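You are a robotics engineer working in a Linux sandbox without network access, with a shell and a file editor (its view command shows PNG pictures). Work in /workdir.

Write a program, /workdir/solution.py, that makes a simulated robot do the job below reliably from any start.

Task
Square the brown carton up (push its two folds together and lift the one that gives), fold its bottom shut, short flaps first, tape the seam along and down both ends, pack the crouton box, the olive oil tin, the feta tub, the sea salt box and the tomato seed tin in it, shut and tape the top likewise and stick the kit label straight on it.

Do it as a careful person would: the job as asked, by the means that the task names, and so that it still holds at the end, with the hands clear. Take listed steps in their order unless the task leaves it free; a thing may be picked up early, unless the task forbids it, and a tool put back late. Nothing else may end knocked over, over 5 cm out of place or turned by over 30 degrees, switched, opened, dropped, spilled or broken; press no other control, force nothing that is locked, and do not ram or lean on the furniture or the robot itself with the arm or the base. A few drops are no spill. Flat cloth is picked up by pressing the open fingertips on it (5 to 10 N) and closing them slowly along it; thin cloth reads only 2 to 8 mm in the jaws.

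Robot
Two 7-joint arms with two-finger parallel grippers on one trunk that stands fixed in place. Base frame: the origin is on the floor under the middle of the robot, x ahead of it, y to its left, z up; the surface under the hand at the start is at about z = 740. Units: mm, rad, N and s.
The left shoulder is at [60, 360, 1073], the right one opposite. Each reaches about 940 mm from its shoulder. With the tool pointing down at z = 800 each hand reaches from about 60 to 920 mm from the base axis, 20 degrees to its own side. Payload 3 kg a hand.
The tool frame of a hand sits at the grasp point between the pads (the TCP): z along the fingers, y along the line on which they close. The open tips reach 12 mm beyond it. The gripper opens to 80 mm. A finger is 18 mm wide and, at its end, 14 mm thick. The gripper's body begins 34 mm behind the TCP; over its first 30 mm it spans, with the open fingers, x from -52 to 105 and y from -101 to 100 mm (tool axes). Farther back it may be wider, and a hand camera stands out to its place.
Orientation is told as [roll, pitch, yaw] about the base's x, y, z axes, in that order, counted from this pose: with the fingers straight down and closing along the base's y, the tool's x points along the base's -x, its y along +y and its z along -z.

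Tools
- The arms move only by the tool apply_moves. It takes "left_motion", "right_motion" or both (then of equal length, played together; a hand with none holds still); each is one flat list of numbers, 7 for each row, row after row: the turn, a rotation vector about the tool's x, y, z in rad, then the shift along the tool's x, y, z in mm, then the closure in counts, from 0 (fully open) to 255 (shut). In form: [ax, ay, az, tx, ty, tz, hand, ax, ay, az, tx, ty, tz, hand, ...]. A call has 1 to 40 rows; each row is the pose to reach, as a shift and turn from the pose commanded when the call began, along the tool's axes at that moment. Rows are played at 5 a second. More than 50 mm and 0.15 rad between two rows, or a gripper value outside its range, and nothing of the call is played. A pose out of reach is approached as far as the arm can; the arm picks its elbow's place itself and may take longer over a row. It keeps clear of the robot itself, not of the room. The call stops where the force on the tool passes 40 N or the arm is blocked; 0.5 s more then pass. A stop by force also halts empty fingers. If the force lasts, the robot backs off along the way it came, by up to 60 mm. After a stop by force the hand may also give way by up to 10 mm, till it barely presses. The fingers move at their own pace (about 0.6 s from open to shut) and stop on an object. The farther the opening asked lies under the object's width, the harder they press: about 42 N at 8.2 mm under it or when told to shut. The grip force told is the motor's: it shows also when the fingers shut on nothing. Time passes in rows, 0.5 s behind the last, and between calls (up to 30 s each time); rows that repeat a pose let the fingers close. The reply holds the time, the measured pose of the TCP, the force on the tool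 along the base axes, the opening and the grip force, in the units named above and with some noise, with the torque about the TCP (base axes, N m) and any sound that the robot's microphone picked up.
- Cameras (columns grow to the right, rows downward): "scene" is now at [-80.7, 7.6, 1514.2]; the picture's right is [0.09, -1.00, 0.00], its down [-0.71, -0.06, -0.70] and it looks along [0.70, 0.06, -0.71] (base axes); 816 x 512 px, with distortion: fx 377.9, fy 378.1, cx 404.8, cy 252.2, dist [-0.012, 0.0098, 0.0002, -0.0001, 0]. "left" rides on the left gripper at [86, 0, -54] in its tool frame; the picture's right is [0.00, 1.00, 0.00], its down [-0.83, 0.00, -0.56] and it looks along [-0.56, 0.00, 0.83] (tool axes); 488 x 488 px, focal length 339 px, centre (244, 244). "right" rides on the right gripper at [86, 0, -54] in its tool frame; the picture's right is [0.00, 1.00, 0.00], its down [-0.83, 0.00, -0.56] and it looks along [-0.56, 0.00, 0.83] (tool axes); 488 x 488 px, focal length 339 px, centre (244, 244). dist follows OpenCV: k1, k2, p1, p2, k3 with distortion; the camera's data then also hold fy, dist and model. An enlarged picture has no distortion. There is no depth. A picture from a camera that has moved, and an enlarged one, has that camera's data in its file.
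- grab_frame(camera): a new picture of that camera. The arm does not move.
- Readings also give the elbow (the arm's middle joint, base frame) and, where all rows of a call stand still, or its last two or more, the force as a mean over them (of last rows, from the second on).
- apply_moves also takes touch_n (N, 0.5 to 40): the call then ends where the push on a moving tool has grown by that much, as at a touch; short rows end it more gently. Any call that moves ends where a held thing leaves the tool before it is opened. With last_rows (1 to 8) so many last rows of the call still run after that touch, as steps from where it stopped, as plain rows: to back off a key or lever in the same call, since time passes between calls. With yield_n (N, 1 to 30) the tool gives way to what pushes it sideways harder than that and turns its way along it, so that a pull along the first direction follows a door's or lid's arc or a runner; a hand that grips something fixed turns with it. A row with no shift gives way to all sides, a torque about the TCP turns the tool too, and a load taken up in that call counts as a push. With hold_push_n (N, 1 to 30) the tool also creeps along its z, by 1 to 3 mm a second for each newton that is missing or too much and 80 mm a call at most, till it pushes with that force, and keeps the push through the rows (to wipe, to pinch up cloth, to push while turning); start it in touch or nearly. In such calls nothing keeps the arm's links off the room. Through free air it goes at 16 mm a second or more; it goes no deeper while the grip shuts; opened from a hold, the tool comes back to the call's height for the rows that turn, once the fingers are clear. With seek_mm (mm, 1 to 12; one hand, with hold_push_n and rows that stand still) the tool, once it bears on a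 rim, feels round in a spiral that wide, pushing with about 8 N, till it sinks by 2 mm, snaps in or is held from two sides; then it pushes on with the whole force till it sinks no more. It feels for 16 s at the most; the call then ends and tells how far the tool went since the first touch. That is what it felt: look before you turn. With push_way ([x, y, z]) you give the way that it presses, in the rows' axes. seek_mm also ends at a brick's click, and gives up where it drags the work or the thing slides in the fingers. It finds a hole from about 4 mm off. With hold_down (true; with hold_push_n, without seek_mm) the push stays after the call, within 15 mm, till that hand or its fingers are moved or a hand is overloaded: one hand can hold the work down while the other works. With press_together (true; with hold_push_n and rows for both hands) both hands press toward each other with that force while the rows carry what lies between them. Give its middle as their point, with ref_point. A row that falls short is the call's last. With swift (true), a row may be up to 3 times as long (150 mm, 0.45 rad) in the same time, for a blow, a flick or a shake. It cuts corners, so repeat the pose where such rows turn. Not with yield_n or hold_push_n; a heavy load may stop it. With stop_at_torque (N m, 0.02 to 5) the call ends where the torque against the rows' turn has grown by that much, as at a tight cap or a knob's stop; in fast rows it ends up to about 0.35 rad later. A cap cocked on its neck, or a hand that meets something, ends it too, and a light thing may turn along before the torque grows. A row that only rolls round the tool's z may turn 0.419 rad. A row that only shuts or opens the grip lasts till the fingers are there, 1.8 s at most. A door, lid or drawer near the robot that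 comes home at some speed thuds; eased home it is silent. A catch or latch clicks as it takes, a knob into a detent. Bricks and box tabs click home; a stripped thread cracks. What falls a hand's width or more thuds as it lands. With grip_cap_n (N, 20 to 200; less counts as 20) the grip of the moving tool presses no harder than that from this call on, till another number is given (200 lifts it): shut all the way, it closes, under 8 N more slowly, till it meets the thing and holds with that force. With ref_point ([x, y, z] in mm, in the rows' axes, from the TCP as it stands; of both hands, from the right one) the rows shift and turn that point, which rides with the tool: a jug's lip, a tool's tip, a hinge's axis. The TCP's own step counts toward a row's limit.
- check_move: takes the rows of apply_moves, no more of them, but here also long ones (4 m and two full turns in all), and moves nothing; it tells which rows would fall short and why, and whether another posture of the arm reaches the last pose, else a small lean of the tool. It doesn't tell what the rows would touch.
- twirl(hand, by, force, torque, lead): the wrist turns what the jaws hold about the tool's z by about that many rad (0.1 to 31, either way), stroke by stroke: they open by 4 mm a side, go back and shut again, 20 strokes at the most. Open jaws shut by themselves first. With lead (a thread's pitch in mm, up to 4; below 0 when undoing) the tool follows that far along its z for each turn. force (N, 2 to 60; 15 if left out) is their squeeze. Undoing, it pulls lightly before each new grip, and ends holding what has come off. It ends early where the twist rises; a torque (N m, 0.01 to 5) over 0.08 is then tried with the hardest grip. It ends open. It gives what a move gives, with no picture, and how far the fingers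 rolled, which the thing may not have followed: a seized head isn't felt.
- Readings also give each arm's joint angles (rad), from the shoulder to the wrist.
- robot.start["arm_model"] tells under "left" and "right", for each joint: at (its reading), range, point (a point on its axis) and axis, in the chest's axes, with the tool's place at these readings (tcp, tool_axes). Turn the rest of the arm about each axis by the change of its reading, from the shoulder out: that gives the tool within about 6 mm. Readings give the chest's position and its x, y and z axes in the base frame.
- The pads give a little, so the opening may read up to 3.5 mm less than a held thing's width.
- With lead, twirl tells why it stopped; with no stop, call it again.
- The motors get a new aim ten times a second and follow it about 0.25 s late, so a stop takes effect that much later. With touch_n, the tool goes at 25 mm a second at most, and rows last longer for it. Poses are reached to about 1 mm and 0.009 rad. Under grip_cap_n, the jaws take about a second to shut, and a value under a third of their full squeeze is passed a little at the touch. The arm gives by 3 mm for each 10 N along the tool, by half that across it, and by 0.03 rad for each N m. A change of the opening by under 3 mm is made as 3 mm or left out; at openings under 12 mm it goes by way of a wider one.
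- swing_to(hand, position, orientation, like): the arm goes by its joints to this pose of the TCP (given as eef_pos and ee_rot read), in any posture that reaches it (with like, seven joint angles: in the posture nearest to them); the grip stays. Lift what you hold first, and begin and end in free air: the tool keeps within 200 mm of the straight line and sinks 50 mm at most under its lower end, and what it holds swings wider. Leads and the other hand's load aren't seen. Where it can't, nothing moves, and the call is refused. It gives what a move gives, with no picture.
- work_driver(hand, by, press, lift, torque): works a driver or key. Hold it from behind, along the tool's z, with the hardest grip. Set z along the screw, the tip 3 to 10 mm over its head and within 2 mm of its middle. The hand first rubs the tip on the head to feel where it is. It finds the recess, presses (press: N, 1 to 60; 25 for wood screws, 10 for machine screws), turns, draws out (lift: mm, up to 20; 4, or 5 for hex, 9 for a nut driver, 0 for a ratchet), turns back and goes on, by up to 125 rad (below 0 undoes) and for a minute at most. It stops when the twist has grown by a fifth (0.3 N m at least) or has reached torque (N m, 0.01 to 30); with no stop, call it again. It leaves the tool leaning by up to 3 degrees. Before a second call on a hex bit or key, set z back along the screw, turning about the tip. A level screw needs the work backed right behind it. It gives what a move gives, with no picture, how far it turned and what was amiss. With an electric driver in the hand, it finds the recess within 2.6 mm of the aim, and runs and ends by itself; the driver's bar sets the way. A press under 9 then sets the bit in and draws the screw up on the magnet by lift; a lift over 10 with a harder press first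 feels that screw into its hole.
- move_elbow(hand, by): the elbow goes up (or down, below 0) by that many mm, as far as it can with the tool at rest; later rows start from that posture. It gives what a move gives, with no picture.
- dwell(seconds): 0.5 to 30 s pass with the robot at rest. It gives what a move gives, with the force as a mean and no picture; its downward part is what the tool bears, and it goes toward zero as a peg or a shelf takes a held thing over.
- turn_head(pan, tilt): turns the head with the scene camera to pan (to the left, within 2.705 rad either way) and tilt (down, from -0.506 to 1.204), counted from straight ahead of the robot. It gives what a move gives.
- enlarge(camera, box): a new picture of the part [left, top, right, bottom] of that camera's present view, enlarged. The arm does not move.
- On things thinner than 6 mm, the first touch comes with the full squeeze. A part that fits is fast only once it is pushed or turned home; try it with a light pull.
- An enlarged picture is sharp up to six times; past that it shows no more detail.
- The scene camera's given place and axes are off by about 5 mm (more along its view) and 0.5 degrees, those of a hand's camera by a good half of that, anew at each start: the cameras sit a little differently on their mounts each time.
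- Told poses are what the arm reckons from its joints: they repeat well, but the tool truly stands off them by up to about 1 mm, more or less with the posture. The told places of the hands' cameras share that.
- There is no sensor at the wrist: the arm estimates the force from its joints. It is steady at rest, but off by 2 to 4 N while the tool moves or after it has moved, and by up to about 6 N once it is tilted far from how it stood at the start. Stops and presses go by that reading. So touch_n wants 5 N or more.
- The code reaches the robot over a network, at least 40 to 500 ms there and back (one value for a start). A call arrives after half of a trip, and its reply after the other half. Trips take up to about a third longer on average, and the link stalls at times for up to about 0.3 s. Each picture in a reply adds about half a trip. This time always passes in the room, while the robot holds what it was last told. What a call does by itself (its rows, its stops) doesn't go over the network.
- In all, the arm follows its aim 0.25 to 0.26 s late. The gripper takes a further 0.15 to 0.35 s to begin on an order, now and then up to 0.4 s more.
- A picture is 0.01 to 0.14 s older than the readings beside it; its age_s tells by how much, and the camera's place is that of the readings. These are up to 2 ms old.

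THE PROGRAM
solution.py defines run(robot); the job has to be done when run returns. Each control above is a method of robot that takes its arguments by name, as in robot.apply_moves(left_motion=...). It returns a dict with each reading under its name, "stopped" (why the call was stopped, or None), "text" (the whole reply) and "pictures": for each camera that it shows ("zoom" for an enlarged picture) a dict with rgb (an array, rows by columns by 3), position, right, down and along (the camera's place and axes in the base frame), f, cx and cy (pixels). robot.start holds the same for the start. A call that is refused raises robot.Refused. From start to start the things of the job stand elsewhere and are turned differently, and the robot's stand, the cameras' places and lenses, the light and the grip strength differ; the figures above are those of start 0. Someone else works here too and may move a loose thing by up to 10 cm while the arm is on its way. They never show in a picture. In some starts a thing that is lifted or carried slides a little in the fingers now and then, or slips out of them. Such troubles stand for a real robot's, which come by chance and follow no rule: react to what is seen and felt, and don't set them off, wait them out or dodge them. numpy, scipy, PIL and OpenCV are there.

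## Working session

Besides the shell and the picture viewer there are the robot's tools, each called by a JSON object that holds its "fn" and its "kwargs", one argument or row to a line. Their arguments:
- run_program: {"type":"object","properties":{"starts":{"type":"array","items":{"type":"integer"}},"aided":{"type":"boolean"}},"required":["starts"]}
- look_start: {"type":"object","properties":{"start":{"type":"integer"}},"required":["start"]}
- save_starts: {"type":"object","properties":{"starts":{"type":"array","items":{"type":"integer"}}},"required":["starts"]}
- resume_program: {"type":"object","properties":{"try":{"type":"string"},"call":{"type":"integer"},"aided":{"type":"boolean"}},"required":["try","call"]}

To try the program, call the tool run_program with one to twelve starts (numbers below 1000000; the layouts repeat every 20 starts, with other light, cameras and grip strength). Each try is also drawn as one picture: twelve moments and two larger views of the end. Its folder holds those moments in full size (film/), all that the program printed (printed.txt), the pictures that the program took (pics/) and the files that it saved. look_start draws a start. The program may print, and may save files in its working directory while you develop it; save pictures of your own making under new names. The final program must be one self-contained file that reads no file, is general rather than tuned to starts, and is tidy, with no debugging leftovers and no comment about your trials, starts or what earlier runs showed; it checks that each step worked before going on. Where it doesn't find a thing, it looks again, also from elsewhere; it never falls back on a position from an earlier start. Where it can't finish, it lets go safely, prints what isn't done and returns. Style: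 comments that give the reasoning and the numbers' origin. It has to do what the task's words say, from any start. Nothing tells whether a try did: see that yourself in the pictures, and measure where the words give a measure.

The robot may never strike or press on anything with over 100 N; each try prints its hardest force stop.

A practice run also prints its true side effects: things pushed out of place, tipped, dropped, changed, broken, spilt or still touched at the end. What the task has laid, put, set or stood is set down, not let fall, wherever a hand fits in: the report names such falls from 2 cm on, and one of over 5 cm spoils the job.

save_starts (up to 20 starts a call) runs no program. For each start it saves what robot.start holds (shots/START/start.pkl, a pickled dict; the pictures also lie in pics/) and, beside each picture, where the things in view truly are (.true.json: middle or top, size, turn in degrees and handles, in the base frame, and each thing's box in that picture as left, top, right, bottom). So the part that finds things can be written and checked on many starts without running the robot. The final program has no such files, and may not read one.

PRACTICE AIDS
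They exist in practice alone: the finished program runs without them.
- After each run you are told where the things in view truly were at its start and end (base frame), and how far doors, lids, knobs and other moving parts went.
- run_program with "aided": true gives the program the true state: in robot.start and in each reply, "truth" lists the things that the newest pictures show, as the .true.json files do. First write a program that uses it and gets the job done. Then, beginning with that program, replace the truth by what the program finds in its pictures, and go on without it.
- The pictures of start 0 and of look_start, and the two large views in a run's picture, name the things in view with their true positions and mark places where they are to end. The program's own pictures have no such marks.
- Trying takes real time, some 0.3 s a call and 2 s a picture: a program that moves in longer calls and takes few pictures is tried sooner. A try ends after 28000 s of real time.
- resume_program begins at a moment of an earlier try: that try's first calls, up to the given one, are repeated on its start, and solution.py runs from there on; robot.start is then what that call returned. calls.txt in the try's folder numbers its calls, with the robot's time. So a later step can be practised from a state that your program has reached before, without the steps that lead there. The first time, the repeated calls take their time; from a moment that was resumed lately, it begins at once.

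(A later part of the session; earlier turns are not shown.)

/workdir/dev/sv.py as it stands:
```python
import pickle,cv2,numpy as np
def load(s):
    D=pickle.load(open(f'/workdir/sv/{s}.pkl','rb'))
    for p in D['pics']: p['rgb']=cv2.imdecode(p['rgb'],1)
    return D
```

```bash
cd /workdir; cat src/35_find.py; cat dev/harness.py; cat dev/v0.py dev/ck.py
```

```text
# ---------------------------------------------------------------------------------------------
# The things of the job. Sizes were measured in pictures from several sides.

# Length, width and height; hue, its tolerance and the saturation that counts. Feta is white.
GOODS = {
    'crouton box': ((100, 54, 40), (39, 18, 0.42)),
    'olive oil tin': ((90, 50, 32), (95, 36, 0.2)),
    'feta tub': ((70, 52, 36), None),
    'sea salt box': ((70, 46, 32), (211, 30, 0.2)),
    'tomato seed tin': ((60, 42, 22), (3, 18, 0.13)),
}
WHOLE_TABLE = (220, 900, -760, 760)


def near(xy, reach):
    return xy[0] - reach, xy[0] + reach, xy[1] - reach, xy[1] + reach


def line(*points):
    p = np.array(points, float)
    return np.stack([p[:-1], p[1:]], 1)


def ring(centre, radius, count):
    """A level circle as a polygon whose sides cut it evenly."""
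    a = np.linspace(0, 360, count + 1)
    return line(*(np.array(centre) + radius / cos(180 / count) ** (2 / 3) * np.c_[cos(a), sin(a), 0 * a]))


def oblong(cells, middle, size):
    return (np.abs(cells - middle) - np.array(size) / 2).max(-1)


def match(layers, grid, reach, yaws, count=3):
    """The best places (x, y, yaw, score) for shapes that are filled and have a bare rim.

    layers: pairs of a map over the grid and a function that gives the distance from the shape.
    """
    step = grid[1, 0, 0] - grid[0, 0, 0]
    n = int((reach + 16) / step)
    cells = np.stack(np.meshgrid(*[np.arange(-n, n + 1) * step] * 2, indexing='ij'), -1)
    scores = np.zeros((len(yaws),) + grid.shape[:2], np.float32)
    for (i, yaw), (image, shape) in itertools.product(enumerate(yaws), layers):
        out = shape(cells @ rz(yaw)[:2, :2])
        fill, rim = out < 0, (out > 4) & (out < 16)
        kernel = (fill / fill.sum() - rim / rim.sum()).astype(np.float32)
        scores[i] += cv2.filter2D(image, -1, kernel, borderType=cv2.BORDER_CONSTANT) / len(layers)
    best, turned, found = scores.max(0), scores.argmax(0), []
    for _ in range(count):
        i = np.unravel_index(best.argmax(), best.shape)
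        found.append((*grid[i][:2], yaws[turned[i]], best[i]))
        best[norm(grid[..., :2] - grid[i][:2]) < 50] = -1
    return [f for f in found if f[3] > max(0.08, 0.25 * found[0][3])]


def best_fit(model, places, spread, views, others, least, turns=(0,), pitch=7.0):
    """The numbers (x, y, yaw) of the place where both colour and edges agree best, or None; and how well."""
    best, top = None, 0
    for place, extra in itertools.product(places, turns):
        x, quality = fit(model, np.add(place[:3], (0, 0, extra)), spread, views, others, pitch)
        filled = max(p[3] * (norm(x[:2] - p[:2]) < 40) for p in places)
        if DEBUG: DEBUG.append((quality, filled))  # DEV
        if quality > least and quality * min(filled / 0.2, 1) > top:
            best, top = x, quality * min(filled / 0.2, 1)
    return best, top


DEBUG = []  # DEV


def good_model(size, foot):
    def model(x):
        # Edges are rounded by about 1 mm, and a frame is printed 2.5 mm inside the top's outline.
        box = standing(x, x[2], np.subtract(size, (1.6, 1.6, 0.4)), foot)
        frame = np.array([(1, 1), (1, -1), (-1, -1), (-1, 1), (1, 1)]) * (np.array(size[:2]) / 2 - 2.5)
        return np.concatenate([box.edges(), line(*box.at(np.c_[frame, [size[2] / 2] * 5]))]), [box]

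    return model


def find_good(name, views, area, others=(), floor=TABLE):
    """The block of one of the goods, or None. It stands on whichever face, on the floor or on another of them.

    The block's second axis is the one to grasp it across. others: the blocks that can hide it. Those
    among them that are no bigger than the goods can bear it.
    """
    (length, width, height), hue = GOODS[name]
    bearers = [None]
    if floor > TABLE:
        bearers += [box for box in others if norm(box.half) < 62]
        if name == 'crouton box':
            hue = 29, 18, 0.65  # in the carton's brown light only its saturation tells it from the card
    best, top = None, 0
    on_side = (length, height, width) if length > 75 else (height, length, width)
    for size in ((length, width, height), on_side, (height, width, length)):
        for bearer in bearers:
            foot = top_of(bearer) if bearer else floor
            grid = plane_grid(*(near(bearer.centre, 90) if bearer else area), 4.0, foot + size[2])
            # Its sides have its colour too. They smear the top's outline one way and the foot's the other way.
            image = sum(mean_of_views(views, grid - Z * down, (lambda v, p: colour(v, p, *hue)) if hue else whiteness,
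                                      others) for down in (0, size[2] - 2)) / 2
            for box in others:
                image[box.distance(grid - Z * size[2] / 2) < -3] = 0
            places = match([(image, lambda c: oblong(c, 0, size[:2]))], grid, np.hypot(*size[:2]) / 2,
                           np.arange(0, 180, 10), 5)
            places = [p for p in places if floor == TABLE or p[3] > 0.2]  # the carton's shades pass for red
            # Glare on the top can shift the colour's middle, and a squat box can seem turned by a quarter.
            for spread in ((5, 5, 7), (10, 10, 9)):
                x, quality = best_fit(good_model(size, foot), places, spread, views, others, 0.48, (0, 90))
                quality += 0.05 * (size[2] == height)  # it seldom lies otherwise than flat
                if x is not None and quality > top and (not bearer or bearer.distance(np.r_[x[:2], foot - 5]) < 5):
                    best, top = standing(x, x[2], size, foot), quality
                if quality > 0.67:
                    break
        if top > 0.67:
            break
    return best


# The flat carton in its own axes: the flaps for the bottom toward -x, the folds at y = +-206.5.
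# Seen from above are a short wall (left of the slots at y = 35) and a long wall.
FLAT_EDGES = np.concatenate([
    line((-48, 206.5, 746), (48, 206.5, 746)), line((-48, -206.5, 752), (48, -206.5, 752)),
    *[line((55 * s, -202.6, 752.6), (137.3 * s, -202.6, 752.6), (137.3 * s, 33, 752.6), (55 * s, 33, 752.6))
      for s in (1, -1)],
    *[line((55 * s, 203, 747), (133.7 * s, 203, 747), (133.7 * s, 37, 752.6), (55 * s, 37, 752.6)) for s in (1, -1)]])


def flat_block(flat):
    return standing(flat, flat[2], (275, 413, 13))


def card(view, points):
    """Card is some 12 degrees yellower than the wood."""
    return colour(view, points, WOOD + 13, 9, 0.14)


def find_flat(views, area, others=()):
    """Middle and yaw of the flat carton, or None."""
    grid = plane_grid(*area, 6.0, TABLE + 10)
    image = mean_of_views(views, grid, card, others)
    places = match([(image, lambda c: oblong(c, 0, (272, 410)))], grid, 250, np.arange(-90, 90, 4), 2)
    return best_fit(lambda x: (FLAT_EDGES @ rz(x[2]).T + [x[0], x[1], 0], []), places, (7, 7, 2.5), views, others,
                    0.5, pitch=12)[0]


# The tape gun lies on its side plate. Its axes: the origin in the middle of the roller, x from the
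# handle to the roller, y toward the roll and the blade, z up from the plate.
GUN_LEVEL = TABLE + 29
ROLL = np.array([-105, 60.0])
HANDLE = Box((-230.5, 32.7, 0), np.eye(3), (129, 21, 30))
GUN_EDGES = np.concatenate([ring((*ROLL, 24.5), 37, 16), ring((*ROLL, 24.5), 54.3, 20), ring((0, 0, 26), 12.4, 8),
                            HANDLE.edges(False)])
GUN_BOXES = [Box((*ROLL, 0), rz(a), (101, 42, 50)) for a in (0, 45, 90, 135)] + [
    Box((*ROLL, 0), np.eye(3), (28, 28, 58)), Box(HANDLE.centre, np.eye(3), (132, 24, 34)),
    Box((-35, 15, 0), rz(-20), (100, 36, 54)), Box((-130, 35, -27), np.eye(3), (135, 50, 4))]

GUN_BALLS = np.array([[0, 0, 0, 35], [*ROLL, 0, 62], [-50, 25, 0, 45], [-220, 33, 0, 25], [-275, 33, 0, 25]])


def gun_boxes(origin, frame):
    return [Box(origin + frame @ b.centre, frame @ b.axes, 2 * b.half) for b in GUN_BOXES]


def find_gun(views, area, others=()):
    """The gun's origin and axes as it lies on the table, or None. Hub and handle are mint green."""
    grid = plane_grid(*area, 4.0, GUN_LEVEL + 20)
    image = mean_of_views(views, grid, lambda v, p: colour(v, p, 142, 36, 0.1), others)
    layers = [(image, lambda c: norm(c) - 37), (image, lambda c: oblong(c, HANDLE.centre[:2] - ROLL, (129, 22)))]

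    def origin(x):
        return np.array([x[0], x[1], GUN_LEVEL]) - rz(x[2]) @ [*ROLL, 0]

    def model(x):
        o, frame = origin(x), rz(x[2])
        return o + GUN_EDGES @ frame.T, [Box(o + frame @ HANDLE.centre, frame, 2 * HANDLE.half)]

    x = best_fit(model, match(layers, grid, 200, np.arange(-180, 180, 5), 2), (4, 4, 3), views, others, 0.45)[0]
    return None if x is None else (origin(x), rz(x[2]))


# The label lies on its feeder, x from its free end to its green band; the feeder's middle is 26 mm
# along x from the label's.
LABEL_LEVEL = TABLE + 75
LABEL_EDGES = np.concatenate([line((35, 38.5, 0), (-57.5, 38.5, 0), (-57.5, -38.5, 0), (35, -38.5, 0), (35, 38.5, 0)),
                              line((35, 38.5, 0), (57.5, 38.5, 0), (57.5, -38.5, 0), (35, -38.5, 0))])


def find_label(views, area, others=()):
    """Middle and yaw of the label on its feeder, or None."""
    grid = plane_grid(*area, 4.0, LABEL_LEVEL)
    layers = [(mean_of_views(views, grid, whiteness, others), lambda c: oblong(c, (-11, 0), (92, 76))),
              (mean_of_views(views, grid, lambda v, p: colour(v, p, 112, 40, 0.15), others),
               lambda c: oblong(c, (46, 0), (22, 76)))]
    return best_fit(lambda x: (LABEL_EDGES @ rz(x[2]).T + [x[0], x[1], LABEL_LEVEL], []),
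                    match(layers, grid, 70, np.arange(-180, 180, 8)), (4, 4, 5), views, others, 0.5)[0]


def label_boxes(label):
    """The label, with the room under its free end, and its feeder."""
    return [standing(label, label[2], (116, 78, 76)),
            standing(label[:2] + (rz(label[2]) @ [26, 0, 0])[:2], label[2], (118, 120, 75))]


def find_front(views, others):
    """x of the table's front edge. The scene camera also sees the lower edge of the 30 mm top."""
    def model(x):
        top = Box((x[0] + 300, 0, TABLE - 15), rz(x[1]), (600, 1000, 30))
        return np.concatenate([line(top.at((-300, -450, z)), top.at((-300, 450, z))) for z in (-15, 15)]), [top]

    return max((fit(model, (x, 0), (12, 0.5), views, others, 25, (1, 0.2)) for x in range(220, 500, 40)),
               key=lambda f: f[1])[0][0]


def leaflet_box(x):
    """The leaflet is an A3 sheet that leans back by 27 degrees; x tells its foot's middle and its yaw."""
    frame = rz(x[2]) @ ry(27)
    return Box(np.r_[x[:2], TABLE + 2] + frame @ (60, 0, 148.5), frame, (120, 420, 297))


def find_leaflet(views, front):
    """The block of the leaflet and its stand, or None."""
    def model(x):
        return line(*leaflet_box(x).at(np.array([(-1, 1, 1), (-1, 1, -1), (-1, -1, -1), (-1, -1, 1), (-1, 1, 1)])
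                                       * (60, 210, 148.5))), []

    # From the robot's head the sheet covers the table behind its foot. The wall, as white, is 700 mm back.
    grid = plane_grid(front + 250, front + 620, -600, 600, 8.0, TABLE)
    image = mean_of_views([v for v in views if v.camera == 'scene'], grid, lambda v, p: whiteness(v, p, 0.2))
    places = match([(image, lambda c: oblong(c, (30, 0), (60, 440)))], grid, 230, np.arange(-21, 22, 3), 6)
    x = best_fit(model, places, (8, 12, 2), views, (), 0.4, pitch=15)[0]
    return None if x is None else leaflet_box(x)


def find_clutter(views, known, front):
    """Points over the things on the table that are no part of the job: no picture shows wood there."""
    grid = plane_grid(front + 20, 900, -850, 850, 5.0, TABLE)
    bare, seen = np.zeros((2,) + grid.shape[:2], bool)
    for v in views:
        shown = v.shows(grid)
        _, s, light = v.hsv(grid)
        bare |= shown & (colour(v, grid, WOOD + 1, 9, 0.12) > 0.8) & (s < 0.6) & (light > 0.2)
        seen |= shown
    for box in known:
        bare |= box.distance(grid + Z) < 25
    return grid[::2, ::2][ndimage.binary_opening(seen & ~bare, np.ones((5, 5)))[::2, ::2]]


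# For each thing: how to find it, the blocks that it fills, and how far it reaches from the first one.
THINGS = {
    'flat carton': (find_flat, lambda flat: [flat_block(flat)], 260),
    'tape gun': (find_gun, lambda gun: gun_boxes(*gun), 210),
    'kit label': (find_label, label_boxes, 80),
    **{name: (functools.partial(find_good, name), lambda box: [box], 70) for name in GOODS},
}
# ======== dev harness ========
import pickle as _pk, zlib as _z, base64 as _b64, sys as _sys, types as _ty, io as _io, traceback as _tb, time as _tm
class _Proxy:
    def __init__(s, robot, calls):
        s._r, s.calls, s.start, s.Refused, s.truth, s.refused = robot, calls, robot.start, robot.Refused, {}, 0
        s.note(robot.start); s.log = open('log.txt', 'w')
    def note(s, r):
        T = r.get('truth') or []
        if isinstance(T, dict): T = T.get('things', T)
        s.new = {t['name']: t for t in T}; s.truth.update(s.new)
    was = {}
    def changes(s, r):
        out = ''
        for n, t in s.new.items():
            if n not in (*GOODS, 'brown carton', 'green tape gun', 'kit label'): continue
            p, where, a = np.array(t['centre']), 'at', np.array([t['yaw'], t['tilt']], float)
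            for h in HANDS:
                if h + '_eef_pos' in r and r[h + '_finger_force'] > 5 and n != 'brown carton' and len(_J.arms.load[h]) and norm(p - r[h + '_eef_pos']) < (70 if n in ('green tape gun', 'kit label') else 40):
                    R = Rotation.from_euler('xyz', r[h + '_ee_rot']).as_matrix() @ DOWN
                    p, where = (p - r[h + '_eef_pos']) @ R, 'IN' + h[0]
                    if n == 'green tape gun': p = np.r_[p, (np.array(t['handles'][0]) - r[h + '_eef_pos']) @ R]
            if where == 'at' and 'left_eef_pos' not in r and s.was.get(n, ('at',))[0] != 'at': continue
            o = s.was.get(n)
            if o is None or o[0] != where or norm(o[1] - p) > (3.5 if where == 'at' else 2.8) or (where == 'at' and np.abs(wrap(a - o[2])).max() > 2.5):
                out += f" [{n.split()[-2]} {where} {_f(p)} y{a[0]:.0f} t{a[1]:.0f}" + (f" d{norm(o[1] - p):.0f}" if o and o[0] == where else '') + ']'; s.was[n] = where, p, a
        return out
    def __getattr__(s, name):
        f = getattr(s._r, name)
        def g(**kw):
            try: r = f(**kw)
            except s.Refused as e:
                s.refused += 1; s.calls += REFUSED_COUNTS; print('refused', name, str(e)[:100], file=s.log); raise
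            s.calls += 1; s.note(r)
            fr = _sys._getframe(1); chain = []
            while fr and fr.f_code.co_name != 'run': chain.append(fr.f_code.co_name); fr = fr.f_back
            t = f"{s.calls} {'<'.join(c for c in chain if c[0] != '<')} "
            if 'left_eef_pos' in r and name != 'grab_frame':
                t += f"t{r['time']} " + ' '.join(f"{h[0]}:{_f(r[h+'_eef_pos'])} F {_f(r[h+'_ft_force'])} o{r[h+'_opening']:.0f}" for h in HANDS)
            t += ' '.join(' ' + l for l in r.get('text', '').split('\n') if l.startswith('heard') or 'fall short' in l) + (' STOP ' + r['stopped'][:110] if r.get('stopped') else '')
            print(t + s.changes(r), file=s.log, flush=True)
            return r
        return g
REFUSED_COUNTS = 0
def _f(v, d=0): return ' '.join(f'%.{d}f' % x for x in v)
def true_carton():
    T = _P.truth; t = T.get('brown carton')
    if not t: return ''
    a = {''.join(w[0] for w in n.split()[2:]): round(v['now']) for n, v in T.items() if 'now' in v and abs(v['now']) > 0.5}
    return f"TRUE C {_f(t['centre'])} y{t['yaw']:.0f} t{t['tilt']} " + ' '.join(f'{k}={v}' for k, v in sorted(a.items()))
def true_gun():
    t = _P.truth['green tape gun']; o, G = gun_at(_J.arms.pose('right'), _J.grip['right'])
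    note('gun off', _f((np.array(t['centre']) - o) @ G - (-141.5, 49.5, 0), 1), '| handle', _f((np.array(t['handles'][0]) - o) @ G - (-234, 32.7, 0), 1), 'green tape gun' in _P.new)
def snap(name): pass
def note(*a):
    if not QUIET or str(a[0]).startswith('FAILED'): print(*a)
    print('#', *a, file=_P.log, flush=True)
QUIET = True
def film(name, P, r=200):
    c = _J.eyes.wide; u = c.project(np.array(P, float)); k = r * c.f / norm(np.array(P) - c.eye)
    p = _P.enlarge(camera='scene', box=[int(v) for v in np.r_[np.clip(u - k * np.array([1.6, 1]), 0, c.size), np.clip(u + k * np.array([1.6, 1]), 0, c.size)]])
    cv2.imwrite(f'f{_P.calls:04d}_{name}.png', p['pictures']['zoom']['rgb'][..., ::-1])
_mod = _ty.ModuleType('sol'); _sys.modules['sol'] = _mod
for _n, _c in list(globals().items()):
    if isinstance(_c, type) and _c.__module__ == __name__: _c.__module__ = 'sol'; setattr(_mod, _n, _c)
class _Pickler(_pk.Pickler):
    def persistent_id(s, o):
        if isinstance(o, _Proxy): return 'robot'
        if isinstance(o, dict) and 'pictures' in o: return 'reading'
        if isinstance(o, np.ndarray) and o.size > 100000: return 'none'
class _Unpickler(_pk.Unpickler):
    def persistent_load(s, k): return {'robot': _P, 'reading': _P.start, 'none': None}[k]
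_VIEWS = open('views.pk', 'wb'); _view = Eyes.view; _STAGE = ['']
def _saving(self, picture, camera):
    v = _view(self, picture, camera)
    _pk.dump(dict(rgb=cv2.imencode('.png', v.rgb[..., ::-1])[1], f=v.f, cx=v.centre[0], cy=v.centre[1], position=v.told[0], right=v.told[1][:, 0], down=v.told[1][:, 1], along=v.told[1][:, 2], tag=camera,
                       screen=cv2.imencode('.png', v.screen.astype(np.uint8))[1], call=_P.calls, stage=_STAGE[0], truth=dict(_P.truth), new=list(_P.new), poses={h: (*self.arms.pose(h), self.arms.opening(h)) for h in HANDS},
                       carton=_J.carton and dict(_J.carton.__dict__)), _VIEWS); _VIEWS.flush()
    return v
Eyes.view = _saving
def run(robot):
    global _P, _J
    _t0 = _tm.time()
    st = _pk.loads(_z.decompress(_b64.b64decode(STATE))) if STATE else None
    _P = _Proxy(robot, st['calls'] if st else 0)
    _J = job = _Unpickler(_io.BytesIO(st['job'])).load() if st else Job(_P)
    names = 'survey square_up stand_square shut_bottom tape_bottom turn_upright stand_again pack shut_top tape_top stick_label'.split()
    if st: _P.truth.update(st['truth']); job.__dict__ = {**Job(_P).__dict__, **job.__dict__}
    try:
        for i, (stage, _) in enumerate(STAGES):
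            if st and i < names.index(st['stage']): continue
            _STAGE[0] = names[i]
            f = _io.BytesIO(); _Pickler(f).dump(job)
            _pk.dump(dict(calls=_P.calls, stage=names[i], job=f.getvalue(), truth=_P.truth), open(f'ck_{names[i]}.pkl', 'wb'))
            if names[i] == UNTIL: break
            print('#####', names[i], file=_P.log, flush=True)
            job.attempt(globals()[stage.__name__])
        else: print('ALL DONE')
    except Exception as e:
        note('FAILED in', _STAGE[0], 'call', _P.calls, repr(e)[:300], [f'{f.name}:{f.lineno}' for f in _tb.extract_tb(e.__traceback__)[1:]])
        try: film('fail', [550, -30, 850], 330)
        except Exception: pass
    finally:
        _pk.dump(dict(mounts=job.eyes.mounts, tints=job.eyes.tints), open('views.pkl', 'wb'))
        print('calls', _P.calls, 'refused', _P.refused, 't', job.arms.reading['time'], 'wall %.0f' % (_tm.time() - _t0))
import sys,time,pickle,glob,numpy as np,cv2
sys.path.insert(0,'/workdir/dev')
from sv import load
def src(*names):
    G={'__name__':'sol'}
    for n in names or ['']:
        for f in sorted(glob.glob(f'/workdir/src/{n}*.py')): exec(compile(open(f).read(),f,'exec'),G)
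    return G
TR=pickle.load(open('/workdir/sv/truths.pkl','rb'))
def unpack(G,p):
    p=dict(p); p['rgb']=cv2.imdecode(p['rgb'],1)[...,::-1]; v=G['View'](p,p['tag']); v.screen=cv2.imdecode(p["screen"],0); v.info=p; return v
def views(G,s,cal=True):
    P=load(s)['pics'][1:]; E=pickle.load(open('/workdir/sv/cal.pkl','rb'))[s]
    V=[G['View'](p,p['tag'] if p['tag'] in ('left','right') else 'scene') for p in P]
    for v in V:
        v.mount(E[v.camera])
        if v.camera!='scene': v.screen[335:,:125]=1; v.screen[335:,363:]=1
    t=G['tints'](V); G['TINT']=t
    return [v.tint(t[v.camera]) for v in V]
def flat_truth(T):
    t=T['brown carton']; a=np.radians(t['yaw']); return np.array(t['centre'][:2])+85*np.array([np.cos(a),np.sin(a)]),t['yaw']+90
def run_views(G,run,sel=lambda p:True):
    d=sorted(glob.glob(f'/workdir/runs/{run}*'))[0]; D=pickle.load(open(d+'/views.pkl','rb'))
    if 'views' not in D:
        D['views']=[]; f=open(d+'/views.pk','rb')
        while f.peek(1): D['views'].append(pickle.load(f))
    return [unpack(G,p).mount(D['mounts'][p['tag']]).tint(D['tints'][p['tag']]) for p in D["views"] if sel(p)]
def carton_of(G,v):
    k=v.info['carton']; return G['Carton'](k['xy'],k['yaw'],k['bottom_up'],k['skew'],k['flaps'],k.get('taped',False))
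def show(G,v,c=None,h=300,E=None,P=()):
    im=masked(v)
    if E is None: E,P=(c or carton_of(G,v)).outline()
    for e in E:
        p=np.linspace(e[0],e[1],12); p=p[v.shows(p,P)]
        for u in v.project(p): cv2.circle(im,(int(u[0]*8-4),int(u[1]*8-4)),10,(255,255,0),-1,cv2.LINE_AA,3)
    return fitw(im,h)
def crop(v,P,edges=None,r=60,out=190,col=(255,255,0),more=None):
    uv=v.project(P); k=r*v.f/np.linalg.norm(P-v.eye); z=out/(2*k)
    M=np.array([[z,0,out/2-z*(uv[0]-.5)-.5],[0,z,out/2-z*(uv[1]-.5)-.5]]); im=cv2.warpAffine(masked(v),M,(out,out),flags=cv2.INTER_CUBIC)
    for E,c in ((edges,col),(more,(255,0,255))):
        if E is not None:
            for e in E:
                p=e[0]+(e[1]-e[0])*np.linspace(0,1,max(2,int(np.linalg.norm(e[1]-e[0])*out/r/16)))[:,None]
                for u in (v.project(p)-uv)*z+out/2-.5: cv2.circle(im,(int(round(u[0]*8)),int(round(u[1]*8))),6,c,-1,cv2.LINE_AA,3)
    return im
def masked(v):
    im=v.rgb[...,::-1].copy(); m=v.screen.astype(np.uint8); im[cv2.dilate(m,np.ones((3,3)))>m]=(0,0,255); return im
def sheet(rows,f='/tmp/a.png'):
    w=max(sum(t.shape[1] for t in r) for r in rows)
    cv2.imwrite(f,np.vstack([np.pad(np.hstack(r),((0,0),(0,w-np.hstack(r).shape[1]),(0,0))) for r in rows]))
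def fitw(im,h): return cv2.resize(im,(im.shape[1]*h//im.shape[0],h),interpolation=cv2.INTER_AREA)
import sys,types,pickle,io,glob
from v0 import *
def job_of(G,run,stage):
    m=types.ModuleType('sol'); m.__dict__.update(G); sys.modules['sol']=m
    st=pickle.load(open(f'/workdir/runs/{run}/ck_{stage}.pkl','rb'))
    class U(pickle.Unpickler):
        def persistent_load(s,k): return None
    G.update(note=print,_f=lambda v,d=0:' '.join(f'%.{d}f'%x for x in v))
    return U(io.BytesIO(st['job'])).load(),st['truth']
```

```bash
cd /workdir; ls runs | grep ^084; dev/lg 084_start24 300 330 170; echo; dev/lg 084_start31 560 580 170; cat dev/lg
```

```text
084_start22
084_start23
084_start24
084_start31
084_start32
084_start45
084_start48
084_start50
084_start53
# carton 511 -99 19.9 0.2 1 0 -0 -0 False q0.62
##### pack
302 swing<go<stand_by<put_in t626 l:444 79 1004 F 1 -1 1 o80 r:472 -461 952 F 1 -1 -1 o80
303 swing<go<stand_by<put_in t628 l:444 79 1004 F 1 -0 -0 o80 r:380 -540 1100 F 2 -1 -1 o80
304 go<stand_by<put_in t630 l:444 79 1004 F 1 -0 -1 o80 r:380 -540 1100 F 2 -1 -1 o80
305 swing<go<pick<put_in t632 l:402 164 848 F 0 0 0 o80 r:380 -540 1100 F 1 0 0 o80
306 swing<go<pick<put_in t635 l:393 156 866 F -0 0 0 o80 r:380 -540 1100 F 1 -1 0 o80
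307 swing<go<pick<put_in t637 l:328 188 846 F 1 1 -1 o80 r:380 -540 1100 F 1 -0 -1 o80
6 refused it found no way there; nothing moved
308 swing<go<pick<put_in t641 l:307 166 900 F -1 -0 -0 o80 r:380 -540 1100 F 1 0 -0 o80
4 refused it found no way there; nothing moved
# AGAIN put_in no free way for the left arm ['put_in:2423', 'pick:1940', 'go:1743', 'travel:525']
309 withdraw t645 l:307 166 900 F -1 -0 -0 o80 r:380 -540 1100 F 1 0 -0 o80
310 ease<withdraw t648 l:306 163 950 F 1 1 -0 o80 r:380 -540 1100 F 1 1 -0 o80
311 ease<withdraw t650 l:306 164 1077 F 0 -0 -1 o80 r:380 -540 1100 F 1 1 -0 o80
refused it found no way there; nothing moved
312 swing<go<pick<put_in t652 l:336 189 955 F -0 -1 -1 o80 r:380 -540 1100 F 1 1 -0 o80
8 refused it found no way there; nothing moved
# AGAIN put_in no free way for the left arm ['put_in:2423', 'pick:1940', 'go:1743', 'travel:525']
313 withdraw t658 l:336 189 955 F -0 -1 -1 o80 r:380 -540 1100 F 1 1 -0 o80
314 ease<withdraw t661 l:334 186 1005 F 1 -1 0 o80 r:380 -540 1100 F 1 1 0 o80
315 ease<withdraw t663 l:334 187 1077 F 0 -0 0 o80 r:380 -540 1100 F 1 1 0 o80
refused it found no way there; nothing moved
316 swing<go<pick<put_in t665 l:346 197 954 F 1 0 -0 o80 r:380 -540 1100 F 1 -0 -1 o80
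8 refused it found no way there; nothing moved
# AGAIN put_in no free way for the left arm ['put_in:2423', 'pick:1940', 'go:1743', 'travel:525']
317 withdraw t670 l:346 198 954 F 1 0 -0 o80 r:380 -540 1100 F 1 -0 -0 o80
318 ease<withdraw t673 l:345 195 1003 F 1 -0 -1 o80 r:380 -540 1100 F 1 -0 -0 o80
319 ease<withdraw t675 l:344 194 1077 F 0 0 -1 o80 r:380 -540 1100 F 1 -0 -0 o80
refused it found no way there; nothing moved
320 swing<go<pick<put_in t677 l:350 202 953 F 1 -1 -0 o80 r:380 -540 1100 F 2 1 -0 o80
8 refused it found no way there; nothing moved
# AGAIN put_in no free way for the left arm ['put_in:2423', 'pick:1940', 'go:1743', 'travel:525']
321 withdraw t683 l:350 202 953 F 1 -1 -0 o80 r:380 -540 1100 F 2 1 -0 o80
322 ease<withdraw t685 l:350 199 1003 F -0 1 -1 o80 r:380 -540 1100 F 2 1 -1 o80
323 ease<withdraw t687 l:349 198 1077 F 0 -0 -0 o80 r:380 -540 1100 F 2 1 -1 o80
refused it found no way there; nothing moved
324 swing<go<pick<put_in t689 l:353 203 953 F 0 1 -0 o80 r:380 -540 1100 F 2 0 -1 o80
8 refused it found no way there; nothing moved
# AGAIN put_in no free way for the left arm ['put_in:2423', 'pick:1940', 'go:1743', 'travel:525']
# FAILED in pack call 324 Unfinished('no free way for the left arm') ['attempt:1725', 'pack:2437', 'attempt:1729']
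325 film 

560 withdraw t1140 l:448 134 1077 F -0 2 1 o80 r:445 -336 1027 F -1 1 -0 o80
561 ease<withdraw t1143 l:448 134 1077 F -1 2 1 o80 r:430 -333 1074 F 1 4 -0 o80
562 ease<withdraw t1144 l:447 134 1077 F -1 2 1 o80 r:430 -333 1074 F 1 4 -0 o80
2 refused it found no way there; nothing moved
563 swing<go<take_gun<lay_tape t1146 l:447 134 1077 F -1 2 1 o80 r:438 -331 1028 F 1 1 0 o80
10 refused it found no way there; nothing moved
# AGAIN lay_tape no free way for the right arm ['lay_tape:2228', 'take_gun:2179', 'go:1743', 'travel:525']
564 withdraw t1153 l:447 134 1077 F -1 2 1 o80 r:438 -330 1028 F 1 2 0 o80
565 ease<withdraw t1155 l:447 134 1077 F -1 2 1 o80 r:423 -326 1074 F 1 1 1 o80
566 ease<withdraw t1157 l:447 134 1077 F -1 2 1 o80 r:423 -326 1074 F 1 2 1 o80
2 refused it found no way there; nothing moved
567 swing<go<take_gun<lay_tape t1159 l:448 134 1077 F -1 2 -0 o80 r:433 -324 1029 F 1 2 -2 o80
10 refused it found no way there; nothing moved
# AGAIN lay_tape no free way for the right arm ['lay_tape:2228', 'take_gun:2179', 'go:1743', 'travel:525']
# FAILED in tape_top call 567 Unfinished('no free way for the right arm') ['attempt:1725', 'tape:2306', 'attempt:1729']
568 film 
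#!/bin/bash
# lg RUN FROM TO [width] [l|r] : log lines by call number, shortened; l or r keeps one hand
awk -v a=$2 -v b=$3 '{ if ($1+0>0) n=$1+0; if (n>=a && n<=b) print }' /workdir/runs/$1/log.txt | grep -vE "^[0-9]+ (hand|scene)<[^[]*$" | sed -E 's/<attempt//g; s/<(shut|tape|pack|square_up|stick_label) / /; s/^([0-9]+) move</\1 /; s/travel<go/go/; s/ t([0-9]+)\.[0-9]/ t\1/; s/ TRUE C .*//; s/^refused swing_to/refused/' | { case $5 in l) sed -E 's/ r:[0-9 -]+F [0-9 -]+o[0-9]+//';; r) sed -E 's/ l:[0-9 -]+F [0-9 -]+o[0-9]+//';; *) cat;; esac; } | cut -c1-${4:-210} | uniq -c | sed -E 's/^ +1 //; s/^ +//'
```

```bash
cd /workdir; cat src/40_steps.py
```

```text
# ---------------------------------------------------------------------------------------------
# Where the hands go on the carton
#
# It is 240 by 170 inside, of 3.5 mm card; its walls are 101 high and its flaps 87 long. The hinges
# lie on the inner faces, those of the long flaps 4 mm above those of the short ones.

CARD, LONG, SHORT, FLAP = 3.5, 240, 170, 87
END, FLANK = LONG / 2 + CARD, SHORT / 2 + CARD  # the outer faces, from the middle
TAPE, TAIL = 48, 56  # the tape's width, and how far it is to go down the ends
CARRY_LEVEL = TABLE + 270  # with the grasp point here, the goods pass over the open flaps
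LOWEST = TABLE + 44  # with it any lower in the carton, the wrist would sit on them
CREASED, SHUT = (48, 48, 86, 86), (90, 90, 90, 90)  # the flaps as they spring back, and under the tape


def tip_on(point, normal, r, opening):
    """The step that puts the fingertips' rear edge at a point of a face with this outward normal.

    That edge is the one away from the camera. Where the front edge would cut into the face, the
    tips rest on that one.
    """
    return np.array(point, float) - r @ (-9, 0, 12) + normal * max(0, -18 * (r[:, 0] @ normal)), r, opening


def placed(step, origin, frame):
    return origin + frame @ step[0], frame @ step[1], step[2]


def pair(steps):
    """Steps of (left, right) as the two paths of a move."""
    return dict(zip(HANDS, zip(*steps)))


def leaning(side, lean):
    """Fingers down, camera toward +y or -y, and the wrist leaning that way."""
    return axes((0, -side * sin(lean), -cos(lean)), (0, side * cos(lean), -sin(lean)))


# The fingers take the folds this far toward the bottom flaps. When the tube has been stood on end,
# the hands, then upright, end that much higher over the things on the table.
FOLD_OFFSET, FOLD_OPENING = 22, 20


def folds(flat, angle, gap=0, up=0):
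    """Both hands at the folds of the carton as it opens; angle is that inside the folds.

    The crease between the lower walls stays on the table. The right fold is the one that gives: the
    right fingers lean over it, so as to push on its upper layer, and lift it as they push. From 55
    degrees on the long wall rises too, which keeps the line between the folds level.
    """
    tilt = max(0, min(angle - 55, np.interp(angle, (55, 90, 120), (16, 35, 45))))
    crease = np.array([-FOLD_OFFSET, -35, TABLE + 5 + up])
    left = crease + Z + LONG * np.array([0, cos(tilt), sin(tilt)])
    right = crease + SHORT * np.array([0, -cos(angle - tilt), sin(angle - tilt)])
    # The arms give under the 10 N that it takes to start the folds; after that it takes 2 N.
    squeeze = (np.interp(angle, (2, 8, 14, 25, 60, 90), (2, 4, 3, 0, -2, -3)) - gap) * unit(left - right)
    steps = []
    for side, point, lean, height in ((1, left, np.interp(angle - tilt, (55, 80, 90), (4, 35, 55)), 2.8),
                                      (-1, right, np.interp(angle, (0, 50, 90, 135), (-12, -20, 0, 50)), 9)):
        r = leaning(side, lean)
        step = (point - side * squeeze - r @ (-9, 0, 12 - height), r, FOLD_OPENING)
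        steps.append(placed(step, np.r_[flat[:2], 0], rz(flat[2])))
    return steps


def tube_grip(centre, frame, gap, lean=78):
    """Both hands on the short walls of the tube, opened to its stop at 135 degrees.

    There it is rigid, and the folds lie straight across from each other. The fingers hold on a
    wall only within some 15 degrees of its normal.
    """
    return [placed(tip_on((-FOLD_OFFSET, s * (FLANK + gap), 8 * s), s * Y, leaning(s, lean), FOLD_OPENING), centre, frame)
            for s in (1, -1)]


def tube_turn(xy, yaw):
    """The tube is stood on end in the air, bottom flaps up. Its corners sweep a radius of 220 mm."""
    return [tube_grip(np.r_[xy, TABLE + 290], rz(yaw * u) @ ry(90 * u), -4) for u in np.linspace(0, 1, 7)]


def tube_release(xy, yaw):
    """The hands leave the tube that stands on end. It follows them for 45 mm."""
    return [tube_grip(np.r_[xy, TABLE + 137 + up], rz(yaw) @ ry(90), gap)
            for gap, up in ((-4, 0), (30, 0), (70, 25), (75, 190))]


def erecting(flat, tube):
    """The whole way of the hands from the flat carton to the tube on end; the arms keep their posture on it."""
    return ([folds(flat, angle) for angle in (2, 55, 90, 126)]
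            + tube_turn(tube[:2], tube[2]) + tube_release(tube[:2], tube[2]))


class Carton:
    """The squared carton: x across the seam and away from the robot, y along it to the left.

    Heights count from the hinges of the upper short flaps. Bottom up, it stands on its top flaps.
    """

    def __init__(self, xy, yaw, bottom_up, skew=0, flaps=(0, 0, 0, 0), taped=False):
        self.xy, self.yaw, self.bottom_up, self.skew, self.taped = np.array(xy, float), yaw, bottom_up, skew, taped
        self.flaps = np.array(flaps, float)  # near, far, right, left; 0 is upright and 90 is shut
        self.origin = np.r_[self.xy, TABLE + (182.5 if bottom_up else 98.5)]
        self.frame = rz(yaw)

    def with_flaps(self, flaps, taped=False):
        return Carton(self.xy, self.yaw, self.bottom_up, self.skew, flaps, taped)

    def step(self, step):
        return placed(step, self.origin, self.frame)

    def at(self, local):
        return self.origin + np.asarray(local, float) @ self.frame.T

    def box(self, local):
        """A block that is told in its axes, but by its height over the floor."""
        return Box(self.frame @ local.centre + np.r_[self.xy, 0], self.frame @ local.axes, 2 * local.half)

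    def block(self):
        """All the room that it takes up."""
        rise = FLAP * cos(min(self.flaps.min(), 90)) + 8
        return standing(self.xy, self.yaw, (2 * FLANK + 4, 2 * END + 4 + SHORT * abs(sin(self.skew)),
                                            self.origin[2] + rise - TABLE))

    def outline(self):
        """Its edges and its panels."""
        edges, panels, askew = [], [], rz(self.skew)
        sides = [(s * SHORT / 2 * askew @ X, s * X, LONG, 4) for s in (-1, 1)]
        sides += [(s * LONG / 2 * Y, s * askew @ Y, SHORT, 0) for s in (-1, 1)]
        for (middle, out, width, level), bent in zip(sides, self.flaps):
            hinge = self.at(middle + level * Z)
            for length, angle, inset in ((TABLE - hinge[2], 0, -1), (FLAP, bent, 5)):
                frame = self.frame @ axes(Z * cos(angle) - out * sin(angle), out * cos(angle) + Z * sin(angle))
                panels.append(Box(hinge + frame @ (CARD / 2, 0, length / 2), frame, (CARD, width - inset, abs(length))))
                rim = np.array([(1, 1, -1), (1, 1, 1), (1, -1, 1), (1, -1, -1), (1, 1, -1)]) * panels[-1].half
                edges.append(line(*panels[-1].at(rim[:5 if length < 0 else 4])))
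            edges.append(line(*panels[-1].at(rim[1:3] * (-1, 1, 1))))
        if self.taped:  # the walls and the long flaps' ends still show, and so do the tape's edges
            edges = edges[::3] + [e[::2] for e in edges[1:6:3]] + [line(*self.lane(s * TAPE / 2)) for s in (1, -1)]
        return np.concatenate(edges), panels

    def lane(self, x):
        """The corners of a line that runs with the tape, x off its middle."""
        return self.at([(x, -END, 7.5 - TAIL), (x, -END, 7.5), (x, END, 7.5), (x, END, 7.5 - TAIL)])

    def view_from(self, side):
        """A hand over one end, its camera looking down into the carton."""
        return self.step((np.array([0, side * 190, 165.0]), leaning(side, 0), 80))

    def short_flap_grip(self, side, opening, up=0):
        """Jaws from above over a short flap, 30 mm down it."""
        return self.step((np.array([0, side * (END - CARD / 2), 69 + up]), rz(self.skew) @ DOWN, opening))

    def straddle(self, side, angle, radius, opening, roll=0, gap=0, out=0, up=0):
        """A hand at one end, its jaws astride the near long flap's side edge.

        The inner finger is on the short flap, which stands at the angle, at the radius from its
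        hinge. roll turns the hand with the long flap.
        """
        r = axes((0, -side * cos(25), -sin(25)), Z)
        along, normal = np.array([0, -side * sin(angle), cos(angle)]), np.array([0, side * cos(angle), sin(angle)])
        point = (-FLANK + CARD / 2, side * (LONG / 2 + out), up) + along * radius + normal * (CARD + gap)
        hinge = np.array([-SHORT / 2, 0, 4])
        return self.step(placed(shifted(tip_on(point, normal, r, opening), -hinge), hinge, ry(roll)))

    def folding(self, side):
        """The way of a hand while it holds the short flaps down and bends the near long flap over them."""
        down = lambda *roll, **more: self.straddle(side, 89.5, 22.5, 0, *roll, **more)
        way = [self.straddle(side, 0, 35, 24, gap=35, up=110), self.straddle(side, 0, 35, 24, gap=35), down(), down(38)]
        if side < 0:
            return way + [down(34, up=25, out=50)]
        return way + [down(34, up=42), down(54, up=42), down(54, up=42, out=50)]

    def push(self, side, angle, gap=0):
        """Shut fingers on a long flap: the right hand's on the near one (side -1), the left's on the far one.

        The hands stand back to back, as close as they can, so that their pushes hardly turn the carton.
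        The right one leans toward the robot, out of the far flap's way. The fingertips, 28 mm across,
        roll from their inner edge to their outer one and never slide.
        """
        along, normal = np.array([-side * sin(angle), 0, cos(angle)]), np.array([side * cos(angle), 0, sin(angle)])
        r = ry(-28 * (side < 0)) @ leaning(side, 15)
        edge = -14 if r[:, 1] @ normal > -0.01 else 14
        point = (side * SHORT / 2, side * 28, 4) + along * (54 - edge)
        return self.step((point + normal * (CARD + gap) - r @ (-9, edge, 12), r, 0))

    def fingers_on(self, side, x, y, height, opening, lean=0):
        """Fingertips over the shut top, the camera and the lean toward the hand's own end."""
        return self.step(tip_on((x, y, 7.5 + height), Z, leaning(side, lean), opening))

    def steadying(self, height):
        """The left hand on the far flap, beyond the reach of the gun as it goes down the left end."""
        return self.fingers_on(1, 45, -50, height, 17)

    def gun(self, y, height, angle):
        """The gun's origin and axes with its roller across the seam; at angle 0 it points down."""
        ahead = np.array([0, sin(angle), -cos(angle)])
        return self.at((0, y, 7.5 + height)), self.frame @ axes(-X, ahead)

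    def inside(self, y, z, opening, lean=0):
        """A hand in the open carton. It is 157 deep with its camera and fits only at x = 26."""
        return self.at((26, y, z - self.origin[2])), self.frame @ rx(lean) @ DOWN, opening

    def reaching_in(self, level, end):
        """The way of a hand into the carton, with the leans that it needs there for a thing that goes to an end."""
        return ([self.inside(0, CARRY_LEVEL, 0), self.inside(0, level, 0)]
                + [self.inside(end * 20, level, 0, end * 9), self.inside(-end * 26, LOWEST, 0, -end * 10)] * abs(end))

    def label(self, laid, up=0, opening=0, away=0):
        """The left hand as it rolls the label out over the near flap and half of the tape."""
        r = axes((0, -cos(62), -sin(62)), X)
        return self.step((np.array([-42, laid - 57, 7.5 + up]) - r[:, 2] * (109.5 - laid + away), r, opening))


def find_carton(views, guess, others, spread):
    """The carton near the guess, and the share of its edges that were seen.

    spread: how far off the guess may be in place, in yaw, in skew and in the flaps' angles.
    """
    def carton(x):
        return Carton(x[:2], x[2], guess.bottom_up, x[3], x[4:], guess.taped)

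    x = np.r_[guess.xy, guess.yaw, guess.skew, guess.flaps]
    spread = np.repeat(spread, (2, 1, 1, 4)) * np.repeat((1, not guess.taped), 4)
    # The flaps are fitted when the place is known, as the search is surer with fewer unknowns.
    for part in ((1, 1, 1, 1, 0, 0, 0, 0), (0, 0, 0, 0, 1, 1, 1, 1), (0.3,) * 8):
        x, quality = fit(lambda x: carton(x).outline(), x, spread * part + 1e-3, views, others, 12, (1, 0.3))
    return carton(x), quality


def search_carton(views, guess, others, spread):
    """Like find_carton, for a carton that may have been moved by 100 mm and turned."""
    def carton(x):
        return Carton(x[:2], x[2], guess.bottom_up, guess.skew, guess.flaps, guess.taped)

    shifts = [s for s in grid_of(range(-105, 106, 30), range(-105, 106, 30), (-14, 0, 14)) if norm(s[:2]) < 125]
    fits = [fit(lambda x: carton(x).outline(), np.r_[guess.xy, guess.yaw] + s, (11, 11, 5), views, others, 30, (1,))
            for s in shifts]
    return max((find_carton(views, carton(x), others, spread) for x, _ in sorted(fits, key=lambda f: -f[1])[:4]),
               key=lambda f: f[1])


def taped_share(views, c):
    """The shares of the right tail, the seam and the left tail that show tape.

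    Tape takes the blue out of the card's colour. Where it glares, another picture shows that.
    """
    def blue(view, points):
        r, _, b = np.moveaxis(view.light(view.project(points)), -1, 0)
        return b - r

    shares = []
    for leg, normal in enumerate(np.array([-Y, Z, Y]) @ c.frame.T):
        lines = np.array([np.linspace(*c.lane(x)[leg:leg + 2], 14)[1:-1] for x in (-38, -14, 14, 38)])
        step = np.zeros(lines.shape[1])
        for v in views:
            if unit(v.eye - lines[0, 0]) @ normal > 0.15:
                b = blue(v, lines)
                step = np.maximum(step, (b[::3].max(0) - b[1:3].max(0)) * v.shows(lines).all(0))
        if DEBUG: DEBUG.append(step.round(2))  # DEV
        shares.append(np.mean(step > 0.25))
    return np.array(shares)


def wall_grip(centre, yaw, roll, gap, tilt=None):
    """Open jaws against both end walls; roll turns the carton over, about its seam.

    The wrists lean up by 12 degrees at both ends of the turn; the camera starts below.
    """
    tilt = 12 * (roll / 90 - 1) if tilt is None else tilt
    return [placed(tip_on((0, s * (END + gap), 9), s * Y, axes((0, -s * cos(tilt), sin(tilt)), -Z), 80),
                   centre, rz(yaw) @ ry(roll)) for s in (1, -1)]


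def turn_over(start, goal, height, gap=-3.3):
    """The steps that turn the carton over; it is held at this height when bottom up."""
    top = TABLE + 235  # its open flaps then clear the feeder
    steps = [wall_grip(np.r_[start.xy, z], start.yaw, 0, gap) for z in (height, top)]
    steps += [wall_grip(np.r_[start.xy + (goal.xy - start.xy) * u, top], start.yaw + (goal.yaw - start.yaw) * u,
                        180 * u, gap) for u in np.linspace(0, 1, 13)[1:]]
    return steps + [wall_grip(np.r_[goal.xy, 2 * TABLE + 190 - height], goal.yaw, 180, gap)]


# The jaws take the handle at its front end, near the gun's centre of weight. They lean 25 degrees
# toward the roller, which keeps the wrist within its range all the way round the carton.
GUN_GRIP = (np.array([-176, 32.7, 5.0]), ry(-25) @ DOWN @ rz(180), 0)


def gun_at(pose, grip):
    """The gun's origin and axes, from the pose of the hand and its grip."""
    frame = pose[1] @ grip[1].T
    return pose[0] - frame @ grip[0], frame


def find_gun_grip(views, pose, guess):
    """How the hand holds the gun, or None. The handle can slide and tip in the jaws."""
    def grip(x):
        return guess[0] + (x[0], 0, x[1]), ry(x[2]) @ guess[1], 0

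    def model(x):
        origin, frame = gun_at(pose, grip(x))
        return origin + edges @ frame.T, gun_boxes(origin, frame)[:4]

    edges = np.concatenate([GUN_EDGES, ring((*ROLL, -24.5), 54.3, 20), ring((0, 0, -24.5), 12.4, 8)])
    fits = [fit(model, (0, 0, 0), spread, views, (), 3) for spread in ((1.5, 1.5, 1), (5, 4, 4), (9, 6, 7))]
    x, quality = max(fits, key=lambda f: f[1])
    note('gun grip', _f(x, 1), 'q%.2f' % quality)  # DEV
    return grip(x) if quality > 0.42 else None


# The roller's way (y, height, the gun's angle): up the right end, along the seam, down the left end.
TAPE_WAY = [(-175, -50, 5), (-136, -50, 5), (-136, 12, 5), (0, 12, 5), (112, 12, 5), (112, 12, -58), (136, 12, -58),
            (136, -62, -58), (136, -62, -35), (175, -30, -35)]


def label_grip(label, opening):
    """The label's first 28.5 mm stand out over the feeder's bar and tip up into the slanting jaws."""
    r = axes((cos(50), 0, -sin(50)), Y)
    return placed((np.array([-28.5, 0, 0]) - 25 * r[:, 2], r, opening), np.r_[label[:2], LABEL_LEVEL], rz(label[2]))
```

```bash
cd /workdir; ls runs/084_start24 | head -30; grep -nE "^(30[3-9]|31[0-3])\b" runs/084_start24/calls.txt | cut -c1-400; head -3 runs/084_start24/calls.txt | cut -c1-300; dev/lg 084_start31 535 556 170
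```

```text
calls.txt
ck_pack.pkl
ck_shut_bottom.pkl
ck_square_up.pkl
ck_stand_again.pkl
ck_stand_square.pkl
ck_survey.pkl
ck_tape_bottom.pkl
ck_turn_upright.pkl
f0325_fail.png
film
film.png
log.txt
pics
printed.txt
solution.py
views.pk
views.pkl
303:303 628.7 s swing_to
304:304 630.1 s apply_moves
305:305 632.9 s swing_to
306:306 635.2 s swing_to
307:307 637.2 s swing_to
308:308 641.5 s swing_to
309:309 645.6 s dwell
310:310 648.4 s apply_moves
311:311 650.7 s apply_moves
312:312 652.8 s swing_to
313:313 658.3 s dwell
1 3.7 s apply_moves
2 5.2 s turn_head
3 5.6 s grab_frame
535 swing<go<fold_flaps t1076 l:623 50 990 F -2 1 0 o22 r:511 -91 860 F -3 3 12 o0
536 go<fold_flaps t1078 l:622 49 989 F -1 1 1 o0 r:511 -91 860 F -3 2 13 o0
537 fold_flaps t1080 l:623 50 920 F 0 0 0 o0 r:511 -91 860 F -3 2 13 o0
538 fold_flaps t1085 l:542 10 858 F 2 4 10 o0 r:511 -91 860 F -4 0 13 o0 [brown at 607 2 792 y-64 t90 d4]
539 fold_flaps t1089 l:572 25 911 F -1 2 0 o0 r:485 -104 903 F -1 1 -0 o0
540 fold_flaps t1090 l:569 68 1000 F -0 1 1 o0 r:488 -146 993 F -1 2 -1 o0
541 swing<go<look_at_carton t1092 l:449 133 1003 F -0 2 -0 o0 r:487 -146 993 F 0 2 -0 o0
542 go<look_at_carton t1094 l:448 133 1004 F -1 2 -0 o80 r:487 -146 993 F 0 2 -1 o0
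543 swing<go<look_at_carton t1096 l:448 134 1004 F -1 2 0 o80 r:610 -211 1003 F -2 2 -2 o0
544 go<look_at_carton t1098 l:448 133 1004 F -1 1 0 o80 r:609 -211 1003 F -1 1 -1 o80
# carton 529 -37 26.2 -0.6 50 47 88 88 False q0.55
##### tape_top
548 swing<go<take_gun<lay_tape t1102 l:448 133 1004 F -1 1 1 o80 r:543 -330 953 F 2 1 -1 o80
refused it found no way there; nothing moved
549 swing<go<take_gun<lay_tape t1104 l:448 133 1004 F -1 1 1 o80 r:473 -343 927 F 2 3 -0 o80
8 refused it found no way there; nothing moved
# AGAIN lay_tape no free way for the right arm ['lay_tape:2228', 'take_gun:2179', 'go:1743', 'travel:525']
550 withdraw t1110 l:448 133 1004 F -1 2 0 o80 r:473 -342 927 F 1 2 -2 o80
551 ease<withdraw t1113 l:448 133 1004 F -1 1 1 o80 r:461 -340 974 F -0 1 -1 o80
552 ease<withdraw t1115 l:448 133 1004 F -0 2 0 o80 r:461 -341 1074 F -1 1 -2 o80
553 ease<withdraw t1118 l:448 134 1053 F 1 2 0 o80 r:461 -340 1074 F -1 2 -1 o80
554 ease<withdraw t1119 l:447 134 1077 F -0 2 1 o80 r:461 -340 1074 F 0 1 -1 o80
refused it found no way there; nothing moved
555 swing<go<take_gun<lay_tape t1121 l:447 134 1077 F -0 3 1 o80 r:451 -343 981 F -1 2 -1 o80
8 refused it found no way there; nothing moved
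# AGAIN lay_tape no free way for the right arm ['lay_tape:2228', 'take_gun:2179', 'go:1743', 'travel:525']
556 withdraw t1127 l:447 134 1077 F -0 3 1 o80 r:452 -343 981 F -1 1 -1 o80
```

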